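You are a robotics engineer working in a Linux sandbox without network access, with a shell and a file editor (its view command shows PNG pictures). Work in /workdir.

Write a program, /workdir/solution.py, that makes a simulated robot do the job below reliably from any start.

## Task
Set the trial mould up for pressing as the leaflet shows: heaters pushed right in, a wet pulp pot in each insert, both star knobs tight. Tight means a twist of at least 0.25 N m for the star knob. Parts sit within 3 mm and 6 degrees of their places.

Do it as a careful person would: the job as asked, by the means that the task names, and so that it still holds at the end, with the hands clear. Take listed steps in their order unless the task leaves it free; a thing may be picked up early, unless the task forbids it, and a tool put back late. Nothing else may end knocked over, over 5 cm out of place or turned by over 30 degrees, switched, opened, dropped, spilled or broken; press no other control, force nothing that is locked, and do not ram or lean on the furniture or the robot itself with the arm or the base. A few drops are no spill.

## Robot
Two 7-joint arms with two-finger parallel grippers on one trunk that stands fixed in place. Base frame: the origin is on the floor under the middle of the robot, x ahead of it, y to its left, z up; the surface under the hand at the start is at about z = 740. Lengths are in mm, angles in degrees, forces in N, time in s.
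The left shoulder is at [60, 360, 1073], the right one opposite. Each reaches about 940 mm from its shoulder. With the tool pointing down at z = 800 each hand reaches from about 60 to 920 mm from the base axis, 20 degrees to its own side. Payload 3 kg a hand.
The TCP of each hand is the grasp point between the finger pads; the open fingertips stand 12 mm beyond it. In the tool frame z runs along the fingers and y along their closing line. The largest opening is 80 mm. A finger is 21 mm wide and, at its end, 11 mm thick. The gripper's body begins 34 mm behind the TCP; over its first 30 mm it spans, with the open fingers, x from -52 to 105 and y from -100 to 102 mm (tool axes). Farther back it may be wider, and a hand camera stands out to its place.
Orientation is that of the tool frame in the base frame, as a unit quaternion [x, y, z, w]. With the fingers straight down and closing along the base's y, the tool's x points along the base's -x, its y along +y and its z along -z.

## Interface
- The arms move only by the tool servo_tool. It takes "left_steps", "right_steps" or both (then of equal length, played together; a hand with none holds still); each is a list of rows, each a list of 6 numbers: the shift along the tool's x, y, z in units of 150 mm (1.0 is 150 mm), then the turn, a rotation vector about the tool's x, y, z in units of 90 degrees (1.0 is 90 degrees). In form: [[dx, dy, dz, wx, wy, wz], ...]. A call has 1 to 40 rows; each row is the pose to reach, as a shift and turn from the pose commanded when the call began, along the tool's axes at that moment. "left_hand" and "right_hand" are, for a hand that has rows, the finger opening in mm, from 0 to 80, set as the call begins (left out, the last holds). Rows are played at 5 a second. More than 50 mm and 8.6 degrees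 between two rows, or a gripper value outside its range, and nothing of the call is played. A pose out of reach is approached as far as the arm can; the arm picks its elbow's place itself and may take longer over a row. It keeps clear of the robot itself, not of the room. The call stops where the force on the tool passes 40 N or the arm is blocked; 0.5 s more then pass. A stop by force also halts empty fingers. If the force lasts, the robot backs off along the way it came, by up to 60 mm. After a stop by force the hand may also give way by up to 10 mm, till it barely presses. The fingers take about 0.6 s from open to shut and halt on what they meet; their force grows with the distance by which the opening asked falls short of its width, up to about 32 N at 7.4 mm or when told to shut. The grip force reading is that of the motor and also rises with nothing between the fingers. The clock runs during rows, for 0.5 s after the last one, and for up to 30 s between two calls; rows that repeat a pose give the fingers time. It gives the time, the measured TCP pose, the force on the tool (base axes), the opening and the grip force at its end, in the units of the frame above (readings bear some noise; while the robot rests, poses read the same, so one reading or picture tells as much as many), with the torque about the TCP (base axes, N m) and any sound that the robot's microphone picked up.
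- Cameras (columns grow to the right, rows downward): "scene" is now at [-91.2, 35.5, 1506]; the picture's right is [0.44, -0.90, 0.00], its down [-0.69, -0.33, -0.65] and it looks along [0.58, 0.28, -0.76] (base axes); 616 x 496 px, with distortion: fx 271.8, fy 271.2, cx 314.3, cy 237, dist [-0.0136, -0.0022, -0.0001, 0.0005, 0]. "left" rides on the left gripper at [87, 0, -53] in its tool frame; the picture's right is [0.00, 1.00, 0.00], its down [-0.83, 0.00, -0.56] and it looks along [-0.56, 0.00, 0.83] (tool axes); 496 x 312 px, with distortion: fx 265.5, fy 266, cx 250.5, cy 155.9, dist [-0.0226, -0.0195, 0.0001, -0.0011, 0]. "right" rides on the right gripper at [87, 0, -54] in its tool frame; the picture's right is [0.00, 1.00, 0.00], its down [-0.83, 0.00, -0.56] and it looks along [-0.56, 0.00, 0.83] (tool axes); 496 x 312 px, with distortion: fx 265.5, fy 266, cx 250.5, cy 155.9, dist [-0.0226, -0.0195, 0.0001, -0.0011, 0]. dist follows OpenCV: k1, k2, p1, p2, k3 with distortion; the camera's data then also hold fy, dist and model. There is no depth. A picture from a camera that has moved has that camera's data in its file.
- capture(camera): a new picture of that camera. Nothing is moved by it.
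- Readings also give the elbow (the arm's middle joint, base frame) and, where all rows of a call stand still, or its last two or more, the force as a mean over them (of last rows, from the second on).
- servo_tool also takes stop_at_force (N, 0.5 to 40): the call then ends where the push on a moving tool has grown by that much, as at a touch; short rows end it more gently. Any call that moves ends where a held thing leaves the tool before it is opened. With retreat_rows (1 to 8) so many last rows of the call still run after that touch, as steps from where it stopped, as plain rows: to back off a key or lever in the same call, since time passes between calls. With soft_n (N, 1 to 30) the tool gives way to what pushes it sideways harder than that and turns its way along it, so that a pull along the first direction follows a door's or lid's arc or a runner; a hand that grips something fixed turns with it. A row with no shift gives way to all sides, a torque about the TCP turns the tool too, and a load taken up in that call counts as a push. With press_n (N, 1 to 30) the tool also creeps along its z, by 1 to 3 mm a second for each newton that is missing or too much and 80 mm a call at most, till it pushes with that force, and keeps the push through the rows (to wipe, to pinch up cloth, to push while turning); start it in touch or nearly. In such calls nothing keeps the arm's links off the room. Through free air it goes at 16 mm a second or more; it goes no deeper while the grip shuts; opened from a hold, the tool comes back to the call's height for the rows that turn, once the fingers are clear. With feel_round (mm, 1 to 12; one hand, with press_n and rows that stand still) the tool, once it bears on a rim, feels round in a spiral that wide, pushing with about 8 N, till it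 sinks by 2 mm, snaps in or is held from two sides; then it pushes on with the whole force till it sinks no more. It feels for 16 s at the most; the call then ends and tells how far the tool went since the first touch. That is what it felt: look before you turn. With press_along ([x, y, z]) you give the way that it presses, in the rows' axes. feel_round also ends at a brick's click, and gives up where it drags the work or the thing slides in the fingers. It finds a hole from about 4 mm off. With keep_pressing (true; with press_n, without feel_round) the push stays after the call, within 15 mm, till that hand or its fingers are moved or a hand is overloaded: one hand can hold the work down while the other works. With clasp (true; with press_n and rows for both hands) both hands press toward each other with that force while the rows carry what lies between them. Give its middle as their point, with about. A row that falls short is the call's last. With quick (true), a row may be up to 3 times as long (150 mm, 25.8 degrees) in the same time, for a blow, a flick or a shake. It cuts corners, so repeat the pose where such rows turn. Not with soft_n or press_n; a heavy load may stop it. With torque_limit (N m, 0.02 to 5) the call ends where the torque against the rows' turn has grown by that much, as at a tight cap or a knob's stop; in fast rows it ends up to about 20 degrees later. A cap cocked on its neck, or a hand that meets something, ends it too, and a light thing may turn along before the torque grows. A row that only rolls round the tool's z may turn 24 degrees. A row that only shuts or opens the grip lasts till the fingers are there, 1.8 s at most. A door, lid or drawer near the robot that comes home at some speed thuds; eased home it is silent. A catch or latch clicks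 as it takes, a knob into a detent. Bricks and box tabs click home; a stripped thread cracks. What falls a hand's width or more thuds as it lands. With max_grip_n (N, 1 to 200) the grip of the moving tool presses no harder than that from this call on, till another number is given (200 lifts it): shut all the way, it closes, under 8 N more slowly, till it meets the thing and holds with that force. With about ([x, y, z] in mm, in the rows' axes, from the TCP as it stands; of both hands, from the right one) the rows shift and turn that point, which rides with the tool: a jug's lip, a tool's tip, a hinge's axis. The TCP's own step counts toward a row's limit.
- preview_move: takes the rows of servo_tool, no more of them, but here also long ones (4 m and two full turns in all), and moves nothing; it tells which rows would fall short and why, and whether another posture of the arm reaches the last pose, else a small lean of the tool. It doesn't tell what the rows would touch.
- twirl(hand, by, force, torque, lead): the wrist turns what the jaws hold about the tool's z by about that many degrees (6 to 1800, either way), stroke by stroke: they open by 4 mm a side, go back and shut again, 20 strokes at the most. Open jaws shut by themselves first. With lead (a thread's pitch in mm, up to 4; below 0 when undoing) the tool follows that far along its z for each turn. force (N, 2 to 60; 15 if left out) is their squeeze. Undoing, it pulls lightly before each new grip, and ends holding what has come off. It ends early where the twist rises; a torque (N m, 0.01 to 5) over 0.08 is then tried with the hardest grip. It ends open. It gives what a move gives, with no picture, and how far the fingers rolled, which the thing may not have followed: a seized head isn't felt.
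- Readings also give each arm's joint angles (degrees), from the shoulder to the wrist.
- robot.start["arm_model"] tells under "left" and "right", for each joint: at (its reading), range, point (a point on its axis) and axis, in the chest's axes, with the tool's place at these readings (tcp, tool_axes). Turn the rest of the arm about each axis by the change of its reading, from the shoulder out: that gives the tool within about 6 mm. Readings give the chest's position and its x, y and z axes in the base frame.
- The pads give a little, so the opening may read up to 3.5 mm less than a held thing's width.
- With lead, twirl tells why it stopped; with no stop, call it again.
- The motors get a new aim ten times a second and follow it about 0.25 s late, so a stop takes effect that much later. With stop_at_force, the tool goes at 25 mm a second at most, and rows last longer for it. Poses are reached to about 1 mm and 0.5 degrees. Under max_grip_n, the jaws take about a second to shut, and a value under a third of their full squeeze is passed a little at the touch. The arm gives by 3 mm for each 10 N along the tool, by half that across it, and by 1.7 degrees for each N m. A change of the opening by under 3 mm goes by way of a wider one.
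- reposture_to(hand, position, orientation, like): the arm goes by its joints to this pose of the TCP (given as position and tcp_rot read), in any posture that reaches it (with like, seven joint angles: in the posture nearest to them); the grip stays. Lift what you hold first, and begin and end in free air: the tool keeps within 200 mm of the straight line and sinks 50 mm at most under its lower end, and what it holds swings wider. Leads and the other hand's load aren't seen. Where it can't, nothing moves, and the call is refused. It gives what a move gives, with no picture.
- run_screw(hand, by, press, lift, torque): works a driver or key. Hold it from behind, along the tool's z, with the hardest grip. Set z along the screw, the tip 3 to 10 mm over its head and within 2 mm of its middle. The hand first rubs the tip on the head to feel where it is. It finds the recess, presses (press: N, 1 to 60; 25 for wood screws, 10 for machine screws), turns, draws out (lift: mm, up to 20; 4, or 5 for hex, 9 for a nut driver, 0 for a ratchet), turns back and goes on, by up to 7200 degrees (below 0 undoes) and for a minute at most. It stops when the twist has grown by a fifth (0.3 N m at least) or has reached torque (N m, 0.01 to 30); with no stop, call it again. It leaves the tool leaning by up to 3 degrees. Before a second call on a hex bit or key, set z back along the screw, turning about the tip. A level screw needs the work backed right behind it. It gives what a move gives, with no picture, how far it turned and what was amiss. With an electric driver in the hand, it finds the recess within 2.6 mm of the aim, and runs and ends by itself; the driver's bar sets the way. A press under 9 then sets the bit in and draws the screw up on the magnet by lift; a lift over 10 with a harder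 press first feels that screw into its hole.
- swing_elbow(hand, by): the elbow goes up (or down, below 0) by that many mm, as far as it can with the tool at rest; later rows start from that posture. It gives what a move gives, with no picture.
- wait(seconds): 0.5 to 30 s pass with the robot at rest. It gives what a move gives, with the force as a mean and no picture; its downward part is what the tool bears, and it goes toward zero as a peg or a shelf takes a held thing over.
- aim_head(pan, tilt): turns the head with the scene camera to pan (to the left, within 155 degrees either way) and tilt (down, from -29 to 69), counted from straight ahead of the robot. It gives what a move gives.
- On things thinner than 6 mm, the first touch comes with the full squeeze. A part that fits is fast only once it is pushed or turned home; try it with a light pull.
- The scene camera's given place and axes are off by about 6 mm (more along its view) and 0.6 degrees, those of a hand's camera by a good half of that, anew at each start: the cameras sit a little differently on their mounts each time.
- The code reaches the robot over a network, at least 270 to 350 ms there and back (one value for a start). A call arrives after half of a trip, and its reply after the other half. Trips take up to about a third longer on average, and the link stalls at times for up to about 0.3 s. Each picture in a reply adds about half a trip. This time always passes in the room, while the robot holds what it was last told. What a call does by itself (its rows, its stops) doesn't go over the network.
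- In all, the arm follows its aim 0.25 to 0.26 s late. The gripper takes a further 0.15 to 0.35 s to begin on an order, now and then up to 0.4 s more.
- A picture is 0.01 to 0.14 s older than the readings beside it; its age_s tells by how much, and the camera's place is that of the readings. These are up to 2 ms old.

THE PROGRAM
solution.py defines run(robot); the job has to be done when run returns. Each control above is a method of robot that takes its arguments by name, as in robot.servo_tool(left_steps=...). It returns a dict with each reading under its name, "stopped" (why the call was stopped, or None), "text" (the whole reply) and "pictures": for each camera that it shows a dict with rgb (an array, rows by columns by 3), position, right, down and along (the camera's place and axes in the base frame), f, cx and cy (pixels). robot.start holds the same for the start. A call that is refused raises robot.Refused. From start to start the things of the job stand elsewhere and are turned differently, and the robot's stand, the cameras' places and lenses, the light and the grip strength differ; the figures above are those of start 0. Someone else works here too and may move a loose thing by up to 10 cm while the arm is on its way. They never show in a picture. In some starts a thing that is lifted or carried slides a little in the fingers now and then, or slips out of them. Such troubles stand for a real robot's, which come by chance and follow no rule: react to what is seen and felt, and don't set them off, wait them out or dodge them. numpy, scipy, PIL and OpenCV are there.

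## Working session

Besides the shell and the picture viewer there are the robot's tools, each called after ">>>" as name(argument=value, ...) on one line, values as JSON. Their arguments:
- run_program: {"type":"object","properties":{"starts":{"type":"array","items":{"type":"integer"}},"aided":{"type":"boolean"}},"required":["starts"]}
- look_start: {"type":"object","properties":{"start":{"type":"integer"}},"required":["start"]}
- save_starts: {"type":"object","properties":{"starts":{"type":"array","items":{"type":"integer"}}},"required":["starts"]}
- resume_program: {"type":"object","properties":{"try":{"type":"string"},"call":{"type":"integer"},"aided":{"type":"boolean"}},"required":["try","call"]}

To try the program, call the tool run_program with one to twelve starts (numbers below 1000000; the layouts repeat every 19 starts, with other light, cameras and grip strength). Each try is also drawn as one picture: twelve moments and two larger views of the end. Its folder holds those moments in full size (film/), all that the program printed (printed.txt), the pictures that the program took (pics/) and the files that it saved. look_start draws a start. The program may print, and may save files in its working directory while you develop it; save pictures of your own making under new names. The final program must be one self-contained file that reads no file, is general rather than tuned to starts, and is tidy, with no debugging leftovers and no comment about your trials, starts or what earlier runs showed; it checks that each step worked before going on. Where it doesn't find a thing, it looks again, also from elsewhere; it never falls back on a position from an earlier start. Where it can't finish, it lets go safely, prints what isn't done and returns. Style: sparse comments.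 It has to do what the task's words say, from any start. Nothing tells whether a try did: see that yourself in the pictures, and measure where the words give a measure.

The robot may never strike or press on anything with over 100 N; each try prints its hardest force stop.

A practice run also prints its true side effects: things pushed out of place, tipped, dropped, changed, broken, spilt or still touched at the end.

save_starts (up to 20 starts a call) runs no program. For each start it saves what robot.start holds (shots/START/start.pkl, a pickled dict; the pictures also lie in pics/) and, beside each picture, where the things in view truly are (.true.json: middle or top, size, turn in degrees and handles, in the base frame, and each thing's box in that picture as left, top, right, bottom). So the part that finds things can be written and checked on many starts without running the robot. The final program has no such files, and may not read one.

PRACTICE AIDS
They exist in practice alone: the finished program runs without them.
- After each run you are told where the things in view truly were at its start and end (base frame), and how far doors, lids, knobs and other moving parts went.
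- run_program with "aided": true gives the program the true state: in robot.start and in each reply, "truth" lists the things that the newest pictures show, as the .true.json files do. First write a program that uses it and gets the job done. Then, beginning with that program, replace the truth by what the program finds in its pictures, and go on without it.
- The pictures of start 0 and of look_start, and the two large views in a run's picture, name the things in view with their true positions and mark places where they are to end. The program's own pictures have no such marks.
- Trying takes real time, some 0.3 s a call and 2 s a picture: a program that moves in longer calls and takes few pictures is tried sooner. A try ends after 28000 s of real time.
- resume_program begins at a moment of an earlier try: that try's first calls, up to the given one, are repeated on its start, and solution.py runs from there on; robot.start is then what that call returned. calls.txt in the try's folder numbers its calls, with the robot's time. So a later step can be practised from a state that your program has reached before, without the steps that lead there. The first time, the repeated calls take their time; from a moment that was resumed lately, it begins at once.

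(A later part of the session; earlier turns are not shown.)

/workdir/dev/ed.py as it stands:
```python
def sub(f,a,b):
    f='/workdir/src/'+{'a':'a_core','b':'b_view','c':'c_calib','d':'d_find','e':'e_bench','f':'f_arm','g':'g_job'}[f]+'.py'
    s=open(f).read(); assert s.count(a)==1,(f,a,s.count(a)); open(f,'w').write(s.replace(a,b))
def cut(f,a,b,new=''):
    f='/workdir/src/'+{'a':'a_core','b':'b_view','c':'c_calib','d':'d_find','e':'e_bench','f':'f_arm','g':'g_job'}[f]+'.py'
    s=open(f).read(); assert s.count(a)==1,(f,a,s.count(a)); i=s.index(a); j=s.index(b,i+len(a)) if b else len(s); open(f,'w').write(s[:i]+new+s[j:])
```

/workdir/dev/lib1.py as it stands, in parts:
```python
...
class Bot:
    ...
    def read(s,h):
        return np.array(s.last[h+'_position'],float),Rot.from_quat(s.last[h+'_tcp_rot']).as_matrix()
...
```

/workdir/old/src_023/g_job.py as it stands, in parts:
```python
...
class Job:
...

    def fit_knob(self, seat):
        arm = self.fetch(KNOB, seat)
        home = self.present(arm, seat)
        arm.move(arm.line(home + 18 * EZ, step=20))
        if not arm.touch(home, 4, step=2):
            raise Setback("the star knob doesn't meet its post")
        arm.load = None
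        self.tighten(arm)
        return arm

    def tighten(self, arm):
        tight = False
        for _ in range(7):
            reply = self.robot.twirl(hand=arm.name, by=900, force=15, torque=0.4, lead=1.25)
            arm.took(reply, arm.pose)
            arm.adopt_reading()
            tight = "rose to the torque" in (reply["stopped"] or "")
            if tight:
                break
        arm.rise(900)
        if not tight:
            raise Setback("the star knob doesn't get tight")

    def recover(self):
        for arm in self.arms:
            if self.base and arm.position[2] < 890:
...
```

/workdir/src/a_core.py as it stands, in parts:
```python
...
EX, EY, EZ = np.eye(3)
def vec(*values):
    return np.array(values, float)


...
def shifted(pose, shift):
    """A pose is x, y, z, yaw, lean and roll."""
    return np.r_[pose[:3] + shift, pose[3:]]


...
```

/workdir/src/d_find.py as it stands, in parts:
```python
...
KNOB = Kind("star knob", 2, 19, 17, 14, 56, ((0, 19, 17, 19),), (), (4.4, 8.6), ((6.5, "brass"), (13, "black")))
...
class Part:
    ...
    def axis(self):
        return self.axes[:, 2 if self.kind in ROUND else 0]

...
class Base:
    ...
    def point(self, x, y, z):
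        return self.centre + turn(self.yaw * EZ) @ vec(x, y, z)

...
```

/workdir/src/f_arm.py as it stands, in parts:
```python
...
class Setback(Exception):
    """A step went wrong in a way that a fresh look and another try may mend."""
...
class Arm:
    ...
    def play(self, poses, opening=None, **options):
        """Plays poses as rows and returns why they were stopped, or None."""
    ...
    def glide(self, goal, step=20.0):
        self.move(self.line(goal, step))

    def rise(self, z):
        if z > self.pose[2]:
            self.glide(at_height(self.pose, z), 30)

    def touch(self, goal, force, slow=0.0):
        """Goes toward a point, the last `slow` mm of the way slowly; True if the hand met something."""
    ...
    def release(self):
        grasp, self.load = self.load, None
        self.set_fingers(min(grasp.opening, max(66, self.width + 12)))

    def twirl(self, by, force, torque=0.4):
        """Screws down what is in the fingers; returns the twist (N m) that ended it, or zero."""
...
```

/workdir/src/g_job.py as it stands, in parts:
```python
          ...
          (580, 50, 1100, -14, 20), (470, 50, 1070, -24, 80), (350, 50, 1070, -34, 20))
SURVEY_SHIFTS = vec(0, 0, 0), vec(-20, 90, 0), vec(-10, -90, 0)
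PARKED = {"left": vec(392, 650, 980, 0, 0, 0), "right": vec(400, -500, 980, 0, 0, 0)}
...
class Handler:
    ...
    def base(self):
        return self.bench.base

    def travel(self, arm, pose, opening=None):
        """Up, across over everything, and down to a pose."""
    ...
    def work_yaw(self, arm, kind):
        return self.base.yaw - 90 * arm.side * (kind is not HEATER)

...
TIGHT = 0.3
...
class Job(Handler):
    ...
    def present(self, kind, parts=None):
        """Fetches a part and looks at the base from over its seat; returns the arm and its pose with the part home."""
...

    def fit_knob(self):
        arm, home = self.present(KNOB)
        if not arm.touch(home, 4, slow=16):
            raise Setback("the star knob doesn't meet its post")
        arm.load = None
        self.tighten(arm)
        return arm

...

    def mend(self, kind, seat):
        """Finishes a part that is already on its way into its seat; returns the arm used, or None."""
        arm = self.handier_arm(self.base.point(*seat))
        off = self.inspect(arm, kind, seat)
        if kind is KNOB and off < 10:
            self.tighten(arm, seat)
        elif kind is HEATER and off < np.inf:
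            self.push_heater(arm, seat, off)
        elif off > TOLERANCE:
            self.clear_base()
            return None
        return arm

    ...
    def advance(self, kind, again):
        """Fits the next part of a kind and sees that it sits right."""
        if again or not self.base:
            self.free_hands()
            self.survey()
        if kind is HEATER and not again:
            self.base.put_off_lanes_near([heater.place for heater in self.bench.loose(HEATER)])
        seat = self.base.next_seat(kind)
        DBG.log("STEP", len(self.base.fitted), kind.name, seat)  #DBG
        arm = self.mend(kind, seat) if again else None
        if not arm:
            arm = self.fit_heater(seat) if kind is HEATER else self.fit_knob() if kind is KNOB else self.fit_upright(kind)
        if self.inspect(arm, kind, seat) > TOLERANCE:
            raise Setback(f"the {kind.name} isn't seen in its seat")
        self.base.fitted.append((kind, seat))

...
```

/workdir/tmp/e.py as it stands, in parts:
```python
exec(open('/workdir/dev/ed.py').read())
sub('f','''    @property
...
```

```bash
cd /workdir && cat src/b_view.py src/c_calib.py dev/dbg.py dev/build.py dev/ed.py dev/ex32.py
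```

```text
# ---------------------------------------------------------------- pictures

def edge_field(tone, blur):
    """Edge strength (0 to 1) and doubled gradient angle, as complex numbers."""
    down, across = np.gradient(cv2.GaussianBlur(tone, (0, 0), blur), axis=(0, 1))
    field = ((down + 1j * across) ** 2).sum(-1)
    return (field / (np.abs(field) + 0.03 ** 2)).astype(np.complex64)


class View:
    """A hand camera's picture, placed by the tool's pose and the camera's mount."""

    def __init__(self, picture, tcp, axes, opening, mount):
        self.rgb = cv2.GaussianBlur(picture["rgb"].astype(np.float32), (0, 0), 0.5)
        self.height, self.width = self.rgb.shape[:2]
        self.focal = vec(picture["f"], picture.get("fy", picture["f"]))
        self.middle = vec(picture["cx"], picture["cy"])
        self.dist = picture.get("dist", [0.0] * 5)
        self.tcp, self.tool, self.opening = tcp, axes, opening
        self.place(mount)

    def place(self, mount):
        self.eye = self.tcp + self.tool @ mount[0]
        self.axes = self.tool @ mount[1]
        self.clear = np.ones((self.height, self.width), np.uint8)
        for side in (-1, 1):
            for inner, outer, back, front in ((0, 16, -14, 13), (4, 29, -36, -8)):
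                box = corners((-11.5, side * (self.opening / 2 + inner - 1), back),
                              (11.5, side * (self.opening / 2 + outer), front))
                self.paint(self.clear, self.tcp + box @ self.tool.T)

    def set_tint(self, tint):
        """Lightness, and redness and blueness against green, all relative to the table."""
        red, green, blue = np.moveaxis(np.log(self.rgb + 6) - tint.astype(np.float32), -1, 0)
        self.tone = np.dstack([green, red - green, blue - green])
        self.fields = [np.dstack([f.real, f.imag]) for f in (edge_field(self.tone, blur) for blur in (0.7, 1.4))]

    def support(self, points, tangents):
        """How well the picture's edges run along a model's (1 at best), and the share in sight."""
        pixels = self.project(points)
        du, dv = (self.project(points + 0.2 * tangents) - pixels).T
        doubled = 2 * np.arctan2(du, dv)
        field = self.fields[norm(points[0] - self.eye) < 190]
        agreement = -(self.sample(field, pixels) * np.c_[np.cos(doubled), np.sin(doubled)]).sum(1)
        facing = tangents.any(1)
        seen = self.sees(points) & facing
        return agreement[seen].sum() / max(seen.sum(), 1), seen.sum() / max(facing.sum(), 1)

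    def paint(self, mask, solid):
        """Clears the mask where the hull of some points is, as far as it lies before the camera."""
        depth = (solid - self.eye)[:, None] @ self.axes[:, 2:] - 10
        ahead = depth.ravel() > 0
        before, behind = solid[ahead, None], solid[~ahead]
        cuts = before + (behind - before) * depth[ahead] / (depth[ahead] - depth[~ahead, 0])
        if ahead.any():
            pixels = self.project(np.vstack([solid[ahead], *cuts]))
            cv2.fillConvexPoly(mask, cv2.convexHull(pixels.astype(np.int32)), 0)

    def project(self, points):
        q = (points - self.eye) @ self.axes
        depth = np.maximum(q[..., 2], 1.0)
        x, y = q[..., 0] / depth, q[..., 1] / depth
        k1, k2, p1, p2, k3 = self.dist
        damping = 1.6 / np.maximum(x * x + y * y, 1.6)  # The lens model holds only within the picture.
        r2 = (x * x + y * y) * damping
        gain = 1 + r2 * (k1 + r2 * (k2 + r2 * k3)) + 2 * damping * (p2 * x + p1 * y)
        return np.stack([x * gain + p2 * r2, y * gain + p1 * r2], -1) * self.focal + self.middle

    def ray(self, pixel):
        matrix = np.array([[self.focal[0], 0, self.middle[0]], [0, self.focal[1], self.middle[1]], [0, 0, 1]])
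        x, y = cv2.undistortPoints(vec(*pixel).reshape(1, 1, 2), matrix, vec(*self.dist)).ravel()
        return self.axes @ vec(x, y, 1)

    def on_level(self, pixel, z):
        ray = self.ray(pixel)
        return self.eye + ray * (z - self.eye[2]) / min(ray[2], -1e-3)

    def sample(self, image, pixels, smooth=cv2.INTER_LINEAR):
        flat = pixels.ndim == 2
        grid = np.clip(pixels[None] if flat else pixels, -9, 2000).astype(np.float32)
        out = cv2.remap(image, grid[..., 0], grid[..., 1], smooth, borderMode=cv2.BORDER_REPLICATE)
        return out[0] if flat else out

    def sees(self, points, mask=None):
        pixels = self.project(points)
        inside = (pixels > 2).all(-1) & (pixels < (self.width - 3, self.height - 3)).all(-1)
        return inside & (self.sample(self.clear if mask is None else mask, pixels, cv2.INTER_NEAREST) > 0)

    def colour(self, points):
        return self.sample(self.rgb, self.project(points))

    def edges(self, points, tangents, reach):
        """The picture's edges within `reach` pixels of model edges: places, normals, validity."""
        pixels = self.project(points)
        along = self.project(points + 0.2 * tangents) - pixels
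        along /= np.linalg.norm(along, axis=1, keepdims=True) + 1e-9
        normal = np.c_[-along[:, 1], along[:, 0]]
        offsets = np.arange(-reach - 1, reach + 1.01, 0.25)
        line = pixels[:, None] + offsets[:, None] * normal[:, None]
        profile = sum(self.sample(self.rgb, line + k * along[:, None], cv2.INTER_CUBIC) for k in (-0.7, 0, 0.7)) / 3
        slope = np.linalg.norm(profile[:, 4:] - profile[:, :-4], axis=2)
        offsets = offsets[2:-2]
        peaks = (slope[:, 1:-1] >= slope[:, :-2]) & (slope[:, 1:-1] > slope[:, 2:])
        score = slope[:, 1:-1] * peaks * np.exp(-0.5 * (offsets[1:-1] / reach) ** 2)
        rows, best = np.arange(len(points)), score.argmax(1) + 1
        before, peak, after = slope[rows, best - 1], slope[rows, best], slope[rows, best + 1]
        shift = offsets[best] + 0.125 * (before - after) / np.minimum(before - 2 * peak + after, -1e-6)
        return pixels + shift[:, None] * normal, normal, score.max(1) > 5


def fit_edges(views, model, guess, spread, reaches=(4, 2, 1.5), masks=None):
    """Moves a model's edges onto the pictures' edges.

    model(view, parameters) gives points and tangents (zero where hidden); spread is the guess's uncertainty.
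    Returns the parameters, the share of the visible edges that fit, and their number."""
    guess = vec(*guess)
    best, share, count = guess, 0.0, 0
    for reach in reaches:
        matches, visible = [], 0
        for i, view in enumerate(views):
            points, tangents = model(view, best)
            found, normal, valid = view.edges(points, tangents, reach)
            seen = view.sees(points, masks and masks[i]) & tangents.any(1)
            visible += seen.sum()
            matches.append((view, valid & seen, found[valid & seen], normal[valid & seen]))
        if sum(len(m[2]) for m in matches) < 6:
            return best, 0.0, 0

        def misfit(p):
            return np.concatenate([((view.project(model(view, p)[0][used]) - found) * normal).sum(1)
                                   for view, used, found, normal in matches])

        def cost(p):
            error, scale = misfit(p), 0.3 * reach
            robust = np.sign(error) * scale * np.sqrt(np.log1p((error / scale) ** 2))
            return np.r_[robust, (p - guess) / spread]

        best = guess + least_squares(lambda d: cost(guess + d), best - guess, max_nfev=15).x
        count = int((np.abs(misfit(best)) < 1.0).sum())
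        share = count / visible
    return best, share, count


def table_tint(views):
    points = Grid(vec(560, 250, TABLE), (180, 420), 8).points
    tones = np.log(np.vstack([view.colour(points)[view.sees(points)] for view in views]) + 6)
    return np.median(tones - tones[:, 1:2], axis=0) + np.median(tones[:, 1])


COLOURS = {
    "table": lambda light, red, blue: (abs(red + blue) < 0.10) & (abs(red - blue) < 0.08),
    "brass": lambda light, red, blue: (red - blue > 0.33) & (blue < -0.14) | (light > 0.55) & (blue < -0.06) & (red > -0.05),
    "pulp": lambda light, red, blue: (abs(red - 0.17) < 0.07) & (abs(blue) < 0.045) & (light > -0.4),
    "beige": lambda light, red, blue: (abs(red - 0.17) < 0.08) & (abs(red - blue - 0.23) < 0.08),
    "blue": lambda light, red, blue: (blue > 0.2) & (blue - red > 0.3),
    "green": lambda light, red, blue: (red < -0.17) & (blue < -0.12),
    "red": lambda light, red, blue: (red > 0.33) & (blue > -0.1),
    "pale": lambda light, red, blue: (abs(red - 0.13) < 0.09) & (abs(blue - 0.08) < 0.1) & (red + blue > 0.11) & (light > -0.35),
    "steel": lambda light, red, blue: (abs(red - 0.11) < 0.09) & (blue > 0.03) & (blue < 0.2) & (red - blue < 0.07),
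    "black": lambda light, red, blue: (light < -0.2) & (red + blue > 0.07) & (abs(red - blue) < 0.25),
}


def coloured(tone, colour):
    return COLOURS[colour](*np.moveaxis(tone, -1, 0))


class Grid:
    """Level raster, with x along its rows and y along its columns."""

    def __init__(self, centre, half, step):
        self.step = step
        x, y = (c + np.arange(-h, h + 1e-6, step) for c, h in zip(centre, np.broadcast_to(half, 2)))
        self.points = np.stack(np.broadcast_arrays(x[:, None], y[None], centre[2]), -1).astype(float)

    def total(self, field, offsets, weights=None):
        """At each cell, the weighted sum of a field over a pattern of offsets."""
        cells = np.rint(offsets[:, :2] / self.step).astype(int)
        rim = np.abs(cells).max()
        padded = np.pad(field, rim)
        rows, columns = field.shape
        out = np.zeros_like(field)
        for k, (i, j) in enumerate(cells + rim):
            part = padded[i:i + rows, j:j + columns]
            out += part if weights is None else part * weights[k]
        return out

    def peaks(self, score, least, apart):
        size = 2 * int(apart / self.step) + 1
        cells = np.argwhere((score >= least) & (score == ndimage.maximum_filter(score, size)))
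        return sorted(map(tuple, cells), key=lambda cell: -score[cell])


class Level:
    """A picture laid out on a level plane, where patterns of edges and colours are sought."""

    def __init__(self, view, grid):
        self.grid = grid
        self.seen = view.sees(grid.points).astype(np.float32)
        self.tone = view.sample(view.tone, view.project(grid.points))
        self.edge = self.seen * edge_field(self.tone, 0.9)

    def blank(self, view, solid):
        """Leaves out what a known solid covers."""
        mask = np.ones_like(view.clear)
        view.paint(mask, solid)
        outside = view.sees(self.grid.points, mask)
        self.seen *= outside
        self.edge *= outside

    def edge_score(self, points, tangents):
        """How well edges run along the pattern (1 at best), and the share of it in sight."""
        weights = (-(tangents[:, 0] - 1j * tangents[:, 1]) ** 2).astype(np.complex64)
        seen = self.grid.total(self.seen, points)
        return self.grid.total(self.edge, points, weights).real / np.maximum(seen, 1), seen / len(points)

    def colour_score(self, points, colour):
        hits = self.grid.total(coloured(self.tone, colour) * self.seen, points)
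        return hits / np.maximum(self.grid.total(self.seen, points), 1)


NOMINAL_MOUNT = (vec(86.6, 0, -53.5), turn(-34.3 * EY) @ np.c_[EY, -EX, EZ])
PAD_FACE, PAD_TIP, PAD_BACK, PAD_OUTER, FINGER_OUTER = 9.0, 10.5, -4.7, 9.4, 14.4


def finger_edges(opening, extra):
    edges = []
    for side in (-1, 1):
        def point(out, z):
            return PAD_FACE, side * (opening / 2 + extra + out), z
        edges += [segment(point(PAD_OUTER, PAD_BACK + 3), point(PAD_OUTER, PAD_TIP - 2), 8),
                  segment(point(FINGER_OUTER, PAD_BACK + 3), point(FINGER_OUTER, PAD_TIP - 2), 5),
                  segment(point(2.5, PAD_TIP), point(PAD_OUTER - 1, PAD_TIP), 7),
                  segment(point(6.5, PAD_BACK), point(PAD_OUTER - 1, PAD_BACK), 3)]
    return join(edges)


def rough_camera_shift(views):
    """Slides a pattern of dark pads and light fingers over the pictures."""
    y, z = np.meshgrid(np.arange(-80, 80.1, 0.5), np.arange(-22, 32.1, 0.5))
    plane = np.stack([np.full_like(y, PAD_FACE), y, z], -1)
    sums = [cv2.integral(np.log(view.colour(view.tcp + plane @ view.tool.T).mean(-1) + 10)) for view in views]
    dy, dz = np.meshgrid(np.arange(-11, 11.1, 0.5), np.arange(-13, 13.1, 0.5))

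    def contrast(table, opening, stretch):
        def mean(y0, y1, z0, z1):
            a, b = (np.rint((v + dy + 80) * 2).astype(int) for v in np.sort((opening / 2 + vec(y0, y1)) * stretch))
            c, d = (np.rint((v + dz + 22) * 2).astype(int) for v in (z0, z1))
            return (table[d, b] - table[d, a] - table[c, b] + table[c, a]) / ((b - a) * (d - c))
        low, high = PAD_BACK, PAD_TIP
        return (2 * (mean(10, 14, low + 1, high - 1) - mean(6, 9.5, low + 1, high - 1))
                + mean(7, 9.5, low - 3, low - 0.5) - mean(7, 9.5, low + 0.5, low + 3)
                + np.maximum(mean(2, 9, high + 0.5, high + 3) - mean(2, 9, high - 3, high - 0.5), 0))

    scales = np.arange(0.88, 1.121, 0.01)
    scores = np.array([sum(contrast(table, view.opening, side * scale) for view, table in zip(views, sums)
                           for side in (-1, 1)) for scale in scales])
    k, row, column = np.unravel_index(scores.argmax(), scores.shape)
    pad = vec(PAD_FACE, 0, (PAD_TIP + PAD_BACK) / 2)
    return (pad - NOMINAL_MOUNT[0]) - (pad + vec(0, dy[row, column], dz[row, column]) - NOMINAL_MOUNT[0]) / scales[k]


def calibrate(views):
    """The camera's true mount, from the fingers in pictures placed with the nominal one."""
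    place, axes = NOMINAL_MOUNT

    def model(view, p):
        points, tangents = finger_edges(view.opening, p[6])
        back = turn(p[3:6])
        return view.tcp + (place + (points - place - p[:3]) @ back) @ view.tool.T, tangents @ back @ view.tool.T

    p, share, _ = fit_edges(views, model, np.r_[rough_camera_shift(views), 0, 0, 0, 0],
                            vec(3, 3, 3, 0.3, 0.3, 0.3, 0.1), (3, 2, 1.5), [np.ones_like(v.clear) for v in views])
    DBG.log("calib", p, share)  #DBG
    return (place + p[:3], turn(p[3:6]) @ axes) if share > 0.6 else None


import pickle, time
class _Dbg:
    def __init__(s): s.n=0; s.truth=None; s.quiet=False; s.budget=24
    def log(s,*a):
        with open('log.txt','a') as f: print(*a,file=f)
    def move(s,a):
        r=a.reply; p,R=a.measured; s.clock=r['clock']
        extra=[l[:110] for l in r['text'].split('\n') if l and not l.startswith(('left_','right_','chest','head','clock','left joints','right joints','stops so far'))]
        import sys
        f=sys._getframe(2); names=[]
        while f and len(names)<4 and f.f_code.co_name!='run': names.append(f.f_code.co_name); f=f.f_back
        s.log(f"  M {r['clock']:.1f} {a.name[0]} {'<'.join(names)} aim",np.round(a.position,1),f"{a.pose[3]:.0f} {a.pose[4]:.0f} {a.pose[5]:.0f} d",np.round(p-a.position,1),'r',np.round(rotvec(R@a.axes.T),1),'F',a.reading('contact_force'),'T',a.reading('wrist_torque'),'w',a.width,a.reading('gripper_force'),'J',np.round(a.reading('joint angles')).astype(int).tolist(),extra or '')
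    def picture(s,a,r):
        s.n+=1; s.truth=r.get('truth')
        pic=dict(r['pictures'][a.name]); pic['rgb']=cv2.imencode('.png',pic['rgb'][:,:,::-1])[1].tobytes()
        pickle.dump(dict(pic=pic,truth=s.truth,hand=a.name,aim=(a.position,a.axes,a.pose[3],a.pose[4]),anchored=a.anchored,measured=a.measured,width=a.width,mount=a.mount,tint=a.tint,load=a.load and a.load.part.kind.name,clock=a.reply['clock']),open(f'v{s.n:03d}.pkl','wb'))
        s.log(f"  P v{s.n:03d}",*[f"{t['name'][-6:]} {t['centre']} y{t['yaw']:.0f} t{t['tilt']}" for t in (s.truth or []) if norm((vec(*t['centre'])-a.position)[:2])<45])
    def bench(s,b):
        s.log('BENCH',b.base.centre,round(b.base.yaw,1),[(p.kind.name[-6:],p.place.round().tolist(),round(p.yaw),round(p.pitch),round(p.roll)) for p in b.parts])
    def setback(s,e):
        s.log('SETBACK',e); print(f"{s.clock:.0f} SB",str(e)[:70]); s.budget-=1
        if s.budget<0: raise RuntimeError('dev budget')
DBG=_Dbg()
np.set_printoptions(precision=2,suppress=True,linewidth=200)
import glob,sys,re
final='final' in sys.argv
text=''.join(open(f).read() for f in sorted(glob.glob('/workdir/src/*.py')))
extra=[a for a in sys.argv[1:] if a.endswith('.py')]
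if final:
    text=''.join(l for l in text.splitlines(True) if '#DBG' not in l)
else:
    text+='\n'+open('/workdir/dev/dbg.py').read()+''.join(open(e).read() for e in extra)
open('/workdir/solution.py','w').write(text.rstrip()+'\n')
compile(text,'solution.py','exec')
def sub(f,a,b):
    f='/workdir/src/'+{'a':'a_core','b':'b_view','c':'c_calib','d':'d_find','e':'e_bench','f':'f_arm','g':'g_job'}[f]+'.py'
    s=open(f).read(); assert s.count(a)==1,(f,a,s.count(a)); open(f,'w').write(s.replace(a,b))
def cut(f,a,b,new=''):
    f='/workdir/src/'+{'a':'a_core','b':'b_view','c':'c_calib','d':'d_find','e':'e_bench','f':'f_arm','g':'g_job'}[f]+'.py'
    s=open(f).read(); assert s.count(a)==1,(f,a,s.count(a)); i=s.index(a); j=s.index(b,i+len(a)) if b else len(s); open(f,'w').write(s[:i]+new+s[j:])
def knobtruth(job,arm,tag):
    arm.look()
    k=[t for t in DBG.truth if 'knob' in t['name'] and t['centre'][2]>800 and abs(t['centre'][1]-arm.pose[1])<100]
    extra=[l[:200] for l in arm.reply['text'].split('\n') if l and not l.startswith(('left_','right_','chest','head','clock','left joints','right joints','stops so far'))]
    print(tag,round(DBG.clock),'hand',arm.measured[0].round(1),arm.reading('contact_force'),[(t['centre'],t['tilt']) for t in k],extra if 'feel' in tag else '',flush=True)
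def run(robot):
    job = Job(robot); job.survey()
    rng=np.random.default_rng(int(robot.start['right_position'][1]*10)%1000)
    for seat,delta in zip(SEATS[KNOB],(3,-3.5)):
        arm=job.handier_arm(job.base.point(*seat))
        if seat[1]>0: job.base.fitted.append((KNOB,SEATS[KNOB][0]))
        grip=Arm.grip
        def g(self,grasp):
            self.glide(self.position+delta*self.axes[:,0]); ok=grip(self,grasp)
            self.load.pose[:3]-=delta*self.axes[:,0]; return ok
        Arm.grip=g
        arm,home=job.present(KNOB); Arm.grip=grip
        print('delta',delta,'post',job.base.point(*seat).round(1))
        for off in (-delta*-1,delta*0.4,-delta*0.6,0):
            h=shifted(home,off*arm.axes[:,0])
            arm.glide(shifted(h,16*EZ)); arm.touch(h,4,slow=16); knobtruth(job,arm,f'touch {off}')
            arm.play([arm.pose]*4,press_n=8,feel_round=6); knobtruth(job,arm,'  feel')
            if off: arm.rise(arm.pose[2]+8)
        arm.release(); knobtruth(job,arm,'open')
        pose=np.r_[at_height(job.base.point(*seat),arm.pose[2]),arm.pose[3:]]; arm.glide(pose)
        for by in (240,480):
            arm.twirl(by,15); knobtruth(job,arm,f'tw{by}')
        arm.rise(900)
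```

```bash
cd /workdir && cat > tmp/e57.py <<'EOF'
exec(open('/workdir/dev/ed.py').read())
cut('g','    def fit_knob(self):','    def mend(','''    def fit_knob(self, seat):
        arm, home = self.present(KNOB)
        if not arm.touch(home, 4, slow=16):
            raise Setback("the star knob doesn't meet its post")
        arm.play([arm.pose] * 4, press_n=8, feel_round=6)
        arm.release()
        self.tighten(arm, seat)
        return arm

    def tighten(self, arm, seat):
        """Screws down the knob that is on a post, with the hand on the post's axis."""
        pose = np.r_[self.base.point(*seat) + (KNOB.grip + 6) * EZ, self.work_yaw(arm, KNOB), 0, 0]
        self.travel(arm, shifted(pose, 30 * EZ), KNOB.opening)
        arm.touch(pose, 4)
        for call in range(7):
            twist = arm.twirl(900, force=15 if call < 3 else 30)
            if twist >= TIGHT or arm.width < KNOB.radius:
                break
            pose[2:4] = np.clip(arm.pose[2], seat[2] + KNOB.grip + 1, pose[2]), arm.pose[3]
            arm.glide(pose)
        arm.rise(900)
        if twist < TIGHT:
            raise Setback("the star knob doesn't get tight")

''')
sub('g','self.fit_knob() if','self.fit_knob(seat) if')
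sub('g','vec(-20, 90, 0), vec(-10, -90, 0)','vec(-50, 65, 0), vec(-10, -90, 0)')
EOF
python3 tmp/e57.py && python3 dev/build.py && grep -n "twirl\|fit_knob" runs/05[0-3]_start1*/log.txt | cut -c1-330 | head -30
```

```text
runs/052_start101/log.txt:518:  M 840.9 l anchor<present<fit_knob<advance aim [605.1 241.2 900. ] -90 0 0 d [ 1.   0.1 -0.1] r [0.  0.  0.1] F [-0.1, 0.3, 0.1] T [0.04, -0.01, -0.03] w 36.2 30.0 J [10, 16, 3, 125, -1, 39, -77] 
runs/052_start101/log.txt:522:  M 845.5 l play<touch<fit_knob<advance aim [605.1 241.2 852.1] -90 0 0 d [ 0.3 -0.4  7.2] r [0.  0.  0.1] F [-0.3, 0.1, -0.7] T [0.02, -0.02, 0.03] w 35.5 29.9 J [10, 20, 3, 126, -2, 34, -76] ['stopped in row 8 (left hand): the force on the tool changed by as much as was asked; the commanded pose n
runs/052_start101/log.txt:523:  M 911.2 l twirl<tighten<fit_knob<advance aim [605.1 241.2 859.3] -90 0 0 d [ 0.3 -0.5 -3.5] r [-0.2  0.2 -0.9] F [0.0, -0.5, -0.2] T [0.03, -0.01, 0.03] w 54.9 0.1 J [-6, 22, 17, 125, -11, 34, -71] ['fingers rolled: 900.0', 'strokes: 7']
runs/052_start101/log.txt:525:  M 979.3 l twirl<tighten<fit_knob<advance aim [605.1 241.2 855.8] -91 0 0 d [-0.  -1.7 -3.5] r [-0.3 -0.3 -0.5] F [-0.8, 0.2, 0.2] T [-0.04, 0.0, 0.01] w 54.9 0.1 J [-8, 23, 19, 126, -13, 33, -70] ['fingers rolled: 900.0', 'strokes: 7']
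runs/052_start101/log.txt:527:  M 1010.9 l twirl<tighten<fit_knob<advance aim [605.1 241.2 853. ] -91 0 0 d [-0.4 -0.5 -1.8] r [   0.2    0.2 -137.4] F [0.3, -0.1, -0.1] T [-0.03, 0.0, -0.02] w 54.5 0.1 J [-32, 30, 44, 124, -34, 38, -193] ['fingers rolled: 317.0', 'strokes: 4', 'stopped: the twist at the wrist rose to the torque
runs/052_start101/log.txt:548:  M 1044.6 l play<touch<fit_knob<advance aim [604.8 462.  852.2] -90 0 0 d [ 0.4 -1.   6.3] r [ 0.1  0.1 -0. ] F [-0.1, -0.4, 0.1] T [0.0, 0.02, -0.01] w 35.8 29.2 J [-12, 20, 1, 126, -1, 34, -100] ['stopped in row 8 (left hand): the force on the tool changed by as much as was asked; the commanded p
runs/052_start101/log.txt:549:  M 1110.2 l twirl<tighten<fit_knob<advance aim [604.8 462.  858.5] -90 0 0 d [ 0.6 -2.  -1.6] r [-0.8  0.3 -0. ] F [-0.3, -0.8, 1.2] T [0.03, -0.02, -0.01] w 54.8 0.0 J [-29, 22, 18, 126, -10, 34, -94] ['fingers rolled: 900.0', 'strokes: 7']
runs/052_start101/log.txt:551:  M 1177.0 l twirl<tighten<fit_knob<advance aim [604.8 462.  856.9] -90 0 0 d [ 0.6 -1.9 -3.4] r [-0.5 -0.5 -0.2] F [-0.4, 0.0, 0.3] T [0.01, 0.01, -0.01] w 54.8 0.1 J [-30, 22, 18, 127, -12, 33, -93] ['fingers rolled: 900.0', 'strokes: 7']
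runs/052_start101/log.txt:553:  M 1219.6 l twirl<tighten<fit_knob<advance aim [604.8 462.  853.5] -90 0 0 d [ 1.7 -1.7  2.2] r [  0.2   0.2 -11.1] F [-0.2, -0.1, -0.5] T [-0.02, -0.01, 0.02] w 55.2 0.2 J [-30, 22, 19, 126, -13, 34, -102] ['fingers rolled: 368.0', 'strokes: 5', 'stopped: the twist at the wrist rose to the torque 
runs/053_start102/log.txt:1015:  M 1628.7 r anchor<present<fit_knob<advance aim [504.3  90.2 900. ] 90 0 0 d [-0.  -0.6  0.9] r [0.  0.2 0.2] F [0.6, -1.4, -0.1] T [0.05, 0.04, 0.0] w 35.9 42.4 J [44, 26, 2, 108, -1, 45, -44] 
runs/053_start102/log.txt:1019:  M 1632.8 r play<touch<fit_knob<advance aim [504.5  90.  851.3] 90 0 0 d [-0.2  0.3 11.9] r [0.  0.  0.2] F [0.1, -0.3, 0.8] T [0.0, -0.05, 0.0] w 35.9 42.8 J [44, 30, 2, 109, -1, 41, -44] ['stopped in row 5 (right hand): the force on the tool changed by as much as was asked; the commanded pose no
runs/053_start102/log.txt:1020:  M 1700.5 r twirl<tighten<fit_knob<advance aim [504.5  90.  863.2] 90 0 0 d [ 0.4  1.7 -3.2] r [-0.1 -0.2 -1.4] F [0.5, -0.7, 0.5] T [0.0, -0.03, -0.02] w 55.3 0.0 J [28, 32, 18, 108, -15, 42, -34] ['fingers rolled: 900.0', 'strokes: 7']
runs/053_start102/log.txt:1022:  M 1770.6 r twirl<tighten<fit_knob<advance aim [504.5  90.  860. ] 89 0 0 d [ 0.1 -0.1 -3.6] r [ 0.3 -0.7 -1.6] F [0.9, -0.2, -0.3] T [0.0, 0.0, 0.0] w 55.3 0.1 J [30, 32, 16, 109, -13, 40, -33] ['fingers rolled: 900.0', 'strokes: 7']
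runs/053_start102/log.txt:1024:  M 1826.8 r twirl<tighten<fit_knob<advance aim [504.5  90.  856.4] 87 0 0 d [ 0.2  0.1 -0.5] r [  0.1  -0.1 -36.6] F [-0.8, 0.2, 0.2] T [-0.01, -0.01, -0.02] w 55.6 0.1 J [36, 31, 10, 109, -8, 41, 0] ['fingers rolled: 456.0', 'strokes: 6', 'stopped: the twist at the wrist rose to the torque asked 
runs/053_start102/log.txt:1047:  M 1870.5 l play<touch<fit_knob<advance aim [504.8 310.1 851.9] -90 0 0 d [-0.8 -0.2  7.4] r [-0.2  0.2  0.2] F [-0.7, 1.2, 0.3] T [-0.02, 0.01, -0.01] w 35.2 44.1 J [-12, 7, 18, 148, -4, 26, -80] ['stopped in row 8 (left hand): the force on the tool changed by as much as was asked; the commanded 
runs/053_start102/log.txt:1048:  M 1938.8 l twirl<tighten<fit_knob<advance aim [504.8 310.1 859.3] -90 0 0 d [ 0.1  0.4 -0.5] r [-0.7 -0.1 -1.4] F [-0.5, 0.4, -0.3] T [0.02, -0.01, 0.02] w 54.8 0.0 J [-7, 7, 13, 148, -2, 25, -84] ['fingers rolled: 900.0', 'strokes: 7']
runs/053_start102/log.txt:1050:  M 2008.9 l twirl<tighten<fit_knob<advance aim [504.8 310.1 858.8] -91 0 0 d [-0.1 -0.6 -3.9] r [ 0.6 -0.2 -0.8] F [0.2, -0.1, 0.0] T [0.02, 0.0, -0.01] w 54.8 0.0 J [-6, 8, 12, 148, -6, 25, -82] ['fingers rolled: 900.0', 'strokes: 7']
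runs/053_start102/log.txt:1052:  M 2053.3 l twirl<tighten<fit_knob<advance aim [504.8 310.1 854.9] -92 0 0 d [ 0.5  0.3 -2.4] r [-0.1 -0.2  8.1] F [-0.5, -1.2, -0.2] T [-0.02, 0.01, 0.01] w 54.8 0.0 J [-6, 8, 11, 148, -4, 24, -75] ['fingers rolled: 351.0', 'strokes: 5', 'stopped: the twist at the wrist rose to the torque asked f
runs/053_start107/log.txt:909:  M 1522.0 r play<_t<present<fit_knob aim [555.3 140.1 900. ] 90 0 0 d [ 0.9 -1.9 -0.1] r [ 0.2  0.  -0.2] F [0.1, -0.2, -0.1] T [0.0, 0.0, 0.03] w 80.1 0.1 J [28, 40, 21, 89, -17, 54, -35] ['hardest press of base, trunk or arm so far: 44 N']
runs/053_start107/log.txt:960:  M 1658.6 l twirl<tighten<mend<advance aim [554.2 139.6 855. ] -90 0 0 d [-0.6  0.5 -1.4] r [-0.2  0.4 -0.8] F [0.0, 0.7, -0.1] T [0.01, -0.01, 0.01] w 54.6 0.1 J [5, 20, 18, 129, -11, 32, -60] ['hardest press of base, trunk or arm so far: 44 N', 'fingers rolled: 900.0', 'strokes: 7']
runs/053_start107/log.txt:962:  M 1726.5 l twirl<tighten<mend<advance aim [554.2 139.6 853.6] -91 0 0 d [ 1.   2.2 -2.6] r [ 0.8 -0.2 -1.1] F [0.2, -0.7, -0.7] T [0.02, 0.02, 0.02] w 54.5 0.1 J [2, 21, 21, 129, -15, 32, -57] ['hardest press of base, trunk or arm so far: 44 N', 'fingers rolled: 900.0', 'strokes: 7']
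runs/053_start107/log.txt:964:  M 1765.9 l twirl<tighten<mend<advance aim [554.2 139.6 853. ] -92 0 0 d [-0.2  1.  -2.8] r [0.  0.  3.2] F [0.0, 0.2, 0.3] T [0.0, 0.0, 0.01] w 54.5 0.0 J [2, 21, 22, 129, -14, 32, -55] ['hardest press of base, trunk or arm so far: 44 N', 'fingers rolled: 344.0', 'strokes: 5', 'stopped: the twist 
runs/053_start107/log.txt:1005:  M 1860.5 l play<touch<fit_knob<advance aim [554.6 359.4 851.7] -90 0 0 d [-2.1  0.   8.9] r [ 0.1  0.2 -0.3] F [-1.3, -0.4, 0.2] T [0.02, -0.01, 0.0] w 35.8 35.8 J [-15, 13, 14, 139, -7, 30, -85] ['hardest press of base, trunk or arm so far: 44 N', 'stopped in row 8 (left hand): the force on the 
runs/053_start107/log.txt:1006:  M 1927.1 l twirl<tighten<fit_knob<advance aim [554.6 359.4 860.6] -90 0 0 d [ 0.9 -0.8  1.7] r [ 0.4  1.1 -0.3] F [0.2, 0.0, 0.4] T [-0.01, -0.01, 0.04] w 55.5 0.0 J [-26, 14, 26, 138, -12, 31, -81] ['hardest press of base, trunk or arm so far: 44 N', 'fingers rolled: 900.0', 'strokes: 7']
runs/053_start107/log.txt:1008:  M 1995.6 l twirl<tighten<fit_knob<advance aim [554.6 359.4 860.6] -90 0 0 d [-0.8  0.7  1.2] r [-0.  -0.3 -0.8] F [-0.2, -0.6, -0.1] T [-0.03, -0.03, 0.0] w 55.5 0.0 J [-28, 14, 26, 139, -12, 29, -82] ['hardest press of base, trunk or arm so far: 44 N', 'fingers rolled: 900.0', 'strokes: 7']
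runs/053_start107/log.txt:1010:  M 2064.4 l twirl<tighten<fit_knob<advance aim [554.6 359.4 860.6] -91 0 0 d [-0.3 -0.2  1.5] r [-0.3  0.2 -0.5] F [-1.0, 0.1, -0.8] T [0.01, -0.01, 0.02] w 55.5 0.2 J [-28, 14, 26, 138, -12, 30, -83] ['hardest press of base, trunk or arm so far: 44 N', 'fingers rolled: 900.0', 'strokes: 7']
runs/053_start107/log.txt:1012:  M 2131.1 l twirl<tighten<fit_knob<advance aim [554.6 359.4 860.6] -92 0 0 d [-0.4  0.4  0.9] r [-0.1  1.2 -0.2] F [-0.6, 0.8, -0.4] T [0.04, -0.03, 0.02] w 55.2 0.0 J [-28, 14, 26, 138, -12, 31, -83] ['hardest press of base, trunk or arm so far: 44 N', 'fingers rolled: 900.0', 'strokes: 7']
runs/053_start107/log.txt:1014:  M 2197.9 l twirl<tighten<fit_knob<advance aim [554.6 359.4 860.6] -92 0 0 d [-0.6 -0.3  0.7] r [-0.5  1.  -0.6] F [0.1, -0.5, -0.4] T [0.02, 0.02, -0.03] w 54.7 0.2 J [-28, 14, 27, 138, -12, 31, -84] ['hardest press of base, trunk or arm so far: 44 N', 'fingers rolled: 900.0', 'strokes: 7']
runs/053_start107/log.txt:1016:  M 2264.8 l twirl<tighten<fit_knob<advance aim [554.6 359.4 860.6] -92 0 0 d [1.  0.7 1.9] r [-0.2  0.  -0.1] F [0.1, -0.4, 0.7] T [-0.03, 0.0, -0.04] w 55.6 0.1 J [-29, 14, 28, 138, -13, 30, -84] ['hardest press of base, trunk or arm so far: 44 N', 'fingers rolled: 900.0', 'strokes: 7']
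runs/053_start107/log.txt:1018:  M 2331.9 l twirl<tighten<fit_knob<advance aim [554.6 359.4 860.6] -92 0 0 d [ 1.5  0.4 -4.4] r [ 0.2  0.6 -1. ] F [-0.5, -0.5, 0.0] T [-0.02, 0.01, 0.03] w 54.7 0.0 J [-28, 15, 27, 138, -14, 30, -84] ['hardest press of base, trunk or arm so far: 44 N', 'fingers rolled: 900.0', 'strokes: 7']
```

>>> run_program(starts=[122,132,121,118,127,128], aided=true)

```text
start 122: the simulator could not run this start; take another

start 132: the simulator could not run this start; take another

start 121: the simulator could not run this start; take another

start 118: the simulator could not run this start; take another

start 127: the simulator could not run this start; take another

start 128: the simulator could not run this start; take another
```

```bash
cd /workdir && ls -lt runs | head -8; df -h /workdir /tmp | cat; du -sh runs; free -m; python3 -c "import solution; print('ok')"; ps aux --sort=-%mem | head -8 | cut -c1-200
```

```text
total 596
drwxr-xr-x 4 agent agent  4096 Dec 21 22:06 057_start127
drwxr-xr-x 4 agent agent  4096 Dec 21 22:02 057_start122
drwxr-xr-x 4 agent agent  4096 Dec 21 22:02 057_start118
drwxr-xr-x 4 agent agent  4096 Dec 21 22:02 057_start121
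drwxr-xr-x 4 agent agent  4096 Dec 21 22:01 057_start132
drwxr-xr-x 4 agent agent  4096 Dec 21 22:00 057_start128
drwxr-xr-x 4 agent agent  4096 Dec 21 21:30 056_start3
Filesystem      Size  Used Avail Use% Mounted on
/dev/vda        252G  3.9G   78G   5% /
/dev/vda        252G  3.9G   78G   5% /
2.4G	runs
               total        used        free      shared  buff/cache   available
Mem:            3987         365        3546          13         312        3621
Swap:              0           0           0
ok
USER       PID %CPU %MEM    VSZ   RSS TTY      STAT START   TIME COMMAND
root         1  0.5  0.3  68316 13444 ?        S<Ll 16:18   1:57 /process_api --firecracker-init --addr 0.0.0.0:2024 --max-ws-buffer-size 32768 --block-local-connections --log-vsock-port 5002 --contro
agent     1238  0.0  0.1   5896  4928 ?        Ss   16:21   0:00 bash /dev/fd/3
agent     5433  0.0  0.1   7112  4232 ?        R    22:07   0:00 ps aux --sort=-%mem
agent     5435  0.0  0.0   7696  3304 ?        S    22:07   0:00 cut -c1-200
agent     5420  0.0  0.0   5896  3216 ?        S    22:07   0:00 bash /dev/fd/3
agent     5434  0.0  0.0   7696  3192 ?        S    22:07   0:00 head -8
```

```bash
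cd /workdir && for d in runs/057_*; do echo == $d; ls $d | grep -v '^v' | tr '\n' ' '; echo; ls $d | grep -c '^v'; cat $d/printed.txt | head -20; grep -c STEP $d/log.txt; tail -2 $d/log.txt | cut -c1-250; done
```

```text
== runs/057_start118
log.txt pics printed.txt solution.py 
94
112 SB the heater slipped from the fingers
16
  M 1162.5 r twirl<tighten<fit_knob<advance aim [504.8 210.4 858. ] 90 0 0 d [-0.3 -1.1 -1.7] r [-0.6  0.6 -1.6] F [0.0, 0.6, 0.6] T [0.01, 0.01, 0.0] w 55.6 0.1 J [39, 47, 17, 82, -15, 54, -28] ['fingers rolled: 900.0', 'strokes: 7']
  M 1163.5 r play<move<glide<tighten aim [504.8 210.4 856.3] 88 0 0 d [ 0.8  1.3 -2.1] r [ 0.   0.  -0.1] F [-0.5, -0.1, -0.1] T [0.01, 0.0, -0.01] w 55.6 0.1 J [39, 47, 17, 82, -16, 53, -28] 
== runs/057_start121
log.txt pics printed.txt solution.py 
107
82 SB the sleeve slipped from the fingers
438 SB the insert slipped from the fingers
17
  M 1165.7 l twirl<tighten<fit_knob<advance aim [504.7 311.1 858. ] -90 0 0 d [ 0.4 -0.8 -2.6] r [-0.7 -0.2 -1.8] F [0.3, 0.2, 0.0] T [-0.01, 0.01, 0.0] w 54.8 0.0 J [-8, 8, 14, 148, -3, 25, -84] ['fingers rolled: 900.0', 'strokes: 7']
  M 1166.7 l play<move<glide<tighten aim [504.7 311.1 855.4] -92 0 0 d [-0.1 -0.2 -0.7] r [ 0.1  0.1 -0. ] F [-0.2, 0.3, -0.1] T [-0.01, -0.02, -0.01] w 54.8 0.0 J [-7, 8, 13, 148, -4, 25, -82] 
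== runs/057_start122
log.txt pics printed.txt solution.py 
93
539 SB the pot slipped from the fingers
16
  M 1173.4 r twirl<tighten<fit_knob<advance aim [505.2 210.6 858. ] 90 0 0 d [ 0.8 -0.6 -3.9] r [-0.4  0.1 -0.4] F [-1.2, -0.5, 0.5] T [0.0, -0.02, 0.0] w 55.4 0.1 J [39, 47, 17, 82, -15, 53, -30] ['fingers rolled: 900.0', 'strokes: 7']
  M 1174.5 r play<move<glide<tighten aim [505.2 210.6 854.1] 90 0 0 d [-0.2  0.2  1.5] r [ 0.2 -0.2 -0.2] F [-0.1, 0.5, -0.3] T [0.03, 0.01, -0.02] w 55.4 0.1 J [39, 47, 17, 83, -16, 52, -29] 
== runs/057_start127
log.txt pics printed.txt solution.py 
89
The mould is set up for pressing.
15
  M 1204.7 l anchor<travel<park<leave aim [429.9 149.9 895. ] -0 0 0 d [ 0.2 -0.8  0.1] r [-0.1  0.1  0.1] F [0.2, -0.6, -0.1] T [0.04, 0.01, 0.03] w 79.9 0.1 J [26, -2, 4, 152, 0, 30, 29] 
  M 1210.1 l play<move<travel<park aim [392. 650. 980.] -0 0 0 d [-0.2  1.   0.4] r [-0.2  0.1  0. ] F [-0.1, -0.2, 0.4] T [-0.04, 0.01, -0.02] w 79.9 0.0 J [-4, -13, -38, 145, -11, 46, -33] 
== runs/057_start128
log.txt pics printed.txt solution.py 
79
660 SB grasp failed
670 SB grasp failed
15
  M 1143.6 r twirl<tighten<fit_knob<advance aim [504.7 209.6 855.2] 89 0 0 d [ 0.5  1.3 -4.1] r [-0.1 -0.4 -0.2] F [0.5, 0.0, -0.3] T [0.01, 0.01, 0.01] w 56.2 0.0 J [37, 48, 19, 83, -18, 53, -27] ['fingers rolled: 900.0', 'strokes: 7']
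  M 1144.6 r play<move<glide<tighten aim [504.7 209.6 853. ] 89 0 0 d [0.5 0.5 2. ] r [-0.1  0.1 -0. ] F [0.6, 0.4, 0.3] T [-0.03, -0.01, -0.02] w 56.2 0.0 J [37, 48, 20, 83, -18, 53, -28] 
== runs/057_start132
log.txt pics printed.txt solution.py 
89
492 SB the pot slipped from the fingers
16
  M 1153.7 l twirl<tighten<fit_knob<advance aim [554.7 360.  856.8] -90 0 0 d [ 0.5 -1.2 -3. ] r [-0.6  0.9 -0.3] F [0.4, 0.6, 0.9] T [0.0, 0.01, 0.01] w 54.6 0.1 J [-24, 15, 23, 138, -11, 30, -84] ['fingers rolled: 900.0', 'strokes: 7']
  M 1154.7 l play<move<glide<tighten aim [554.7 360.  853.8] -91 0 0 d [-0.2 -0.2  0.9] r [ 0.2  0.1 -0.2] F [0.5, 0.8, -1.0] T [0.01, 0.0, 0.01] w 54.6 0.1 J [-23, 14, 22, 138, -12, 29, -82] 
```

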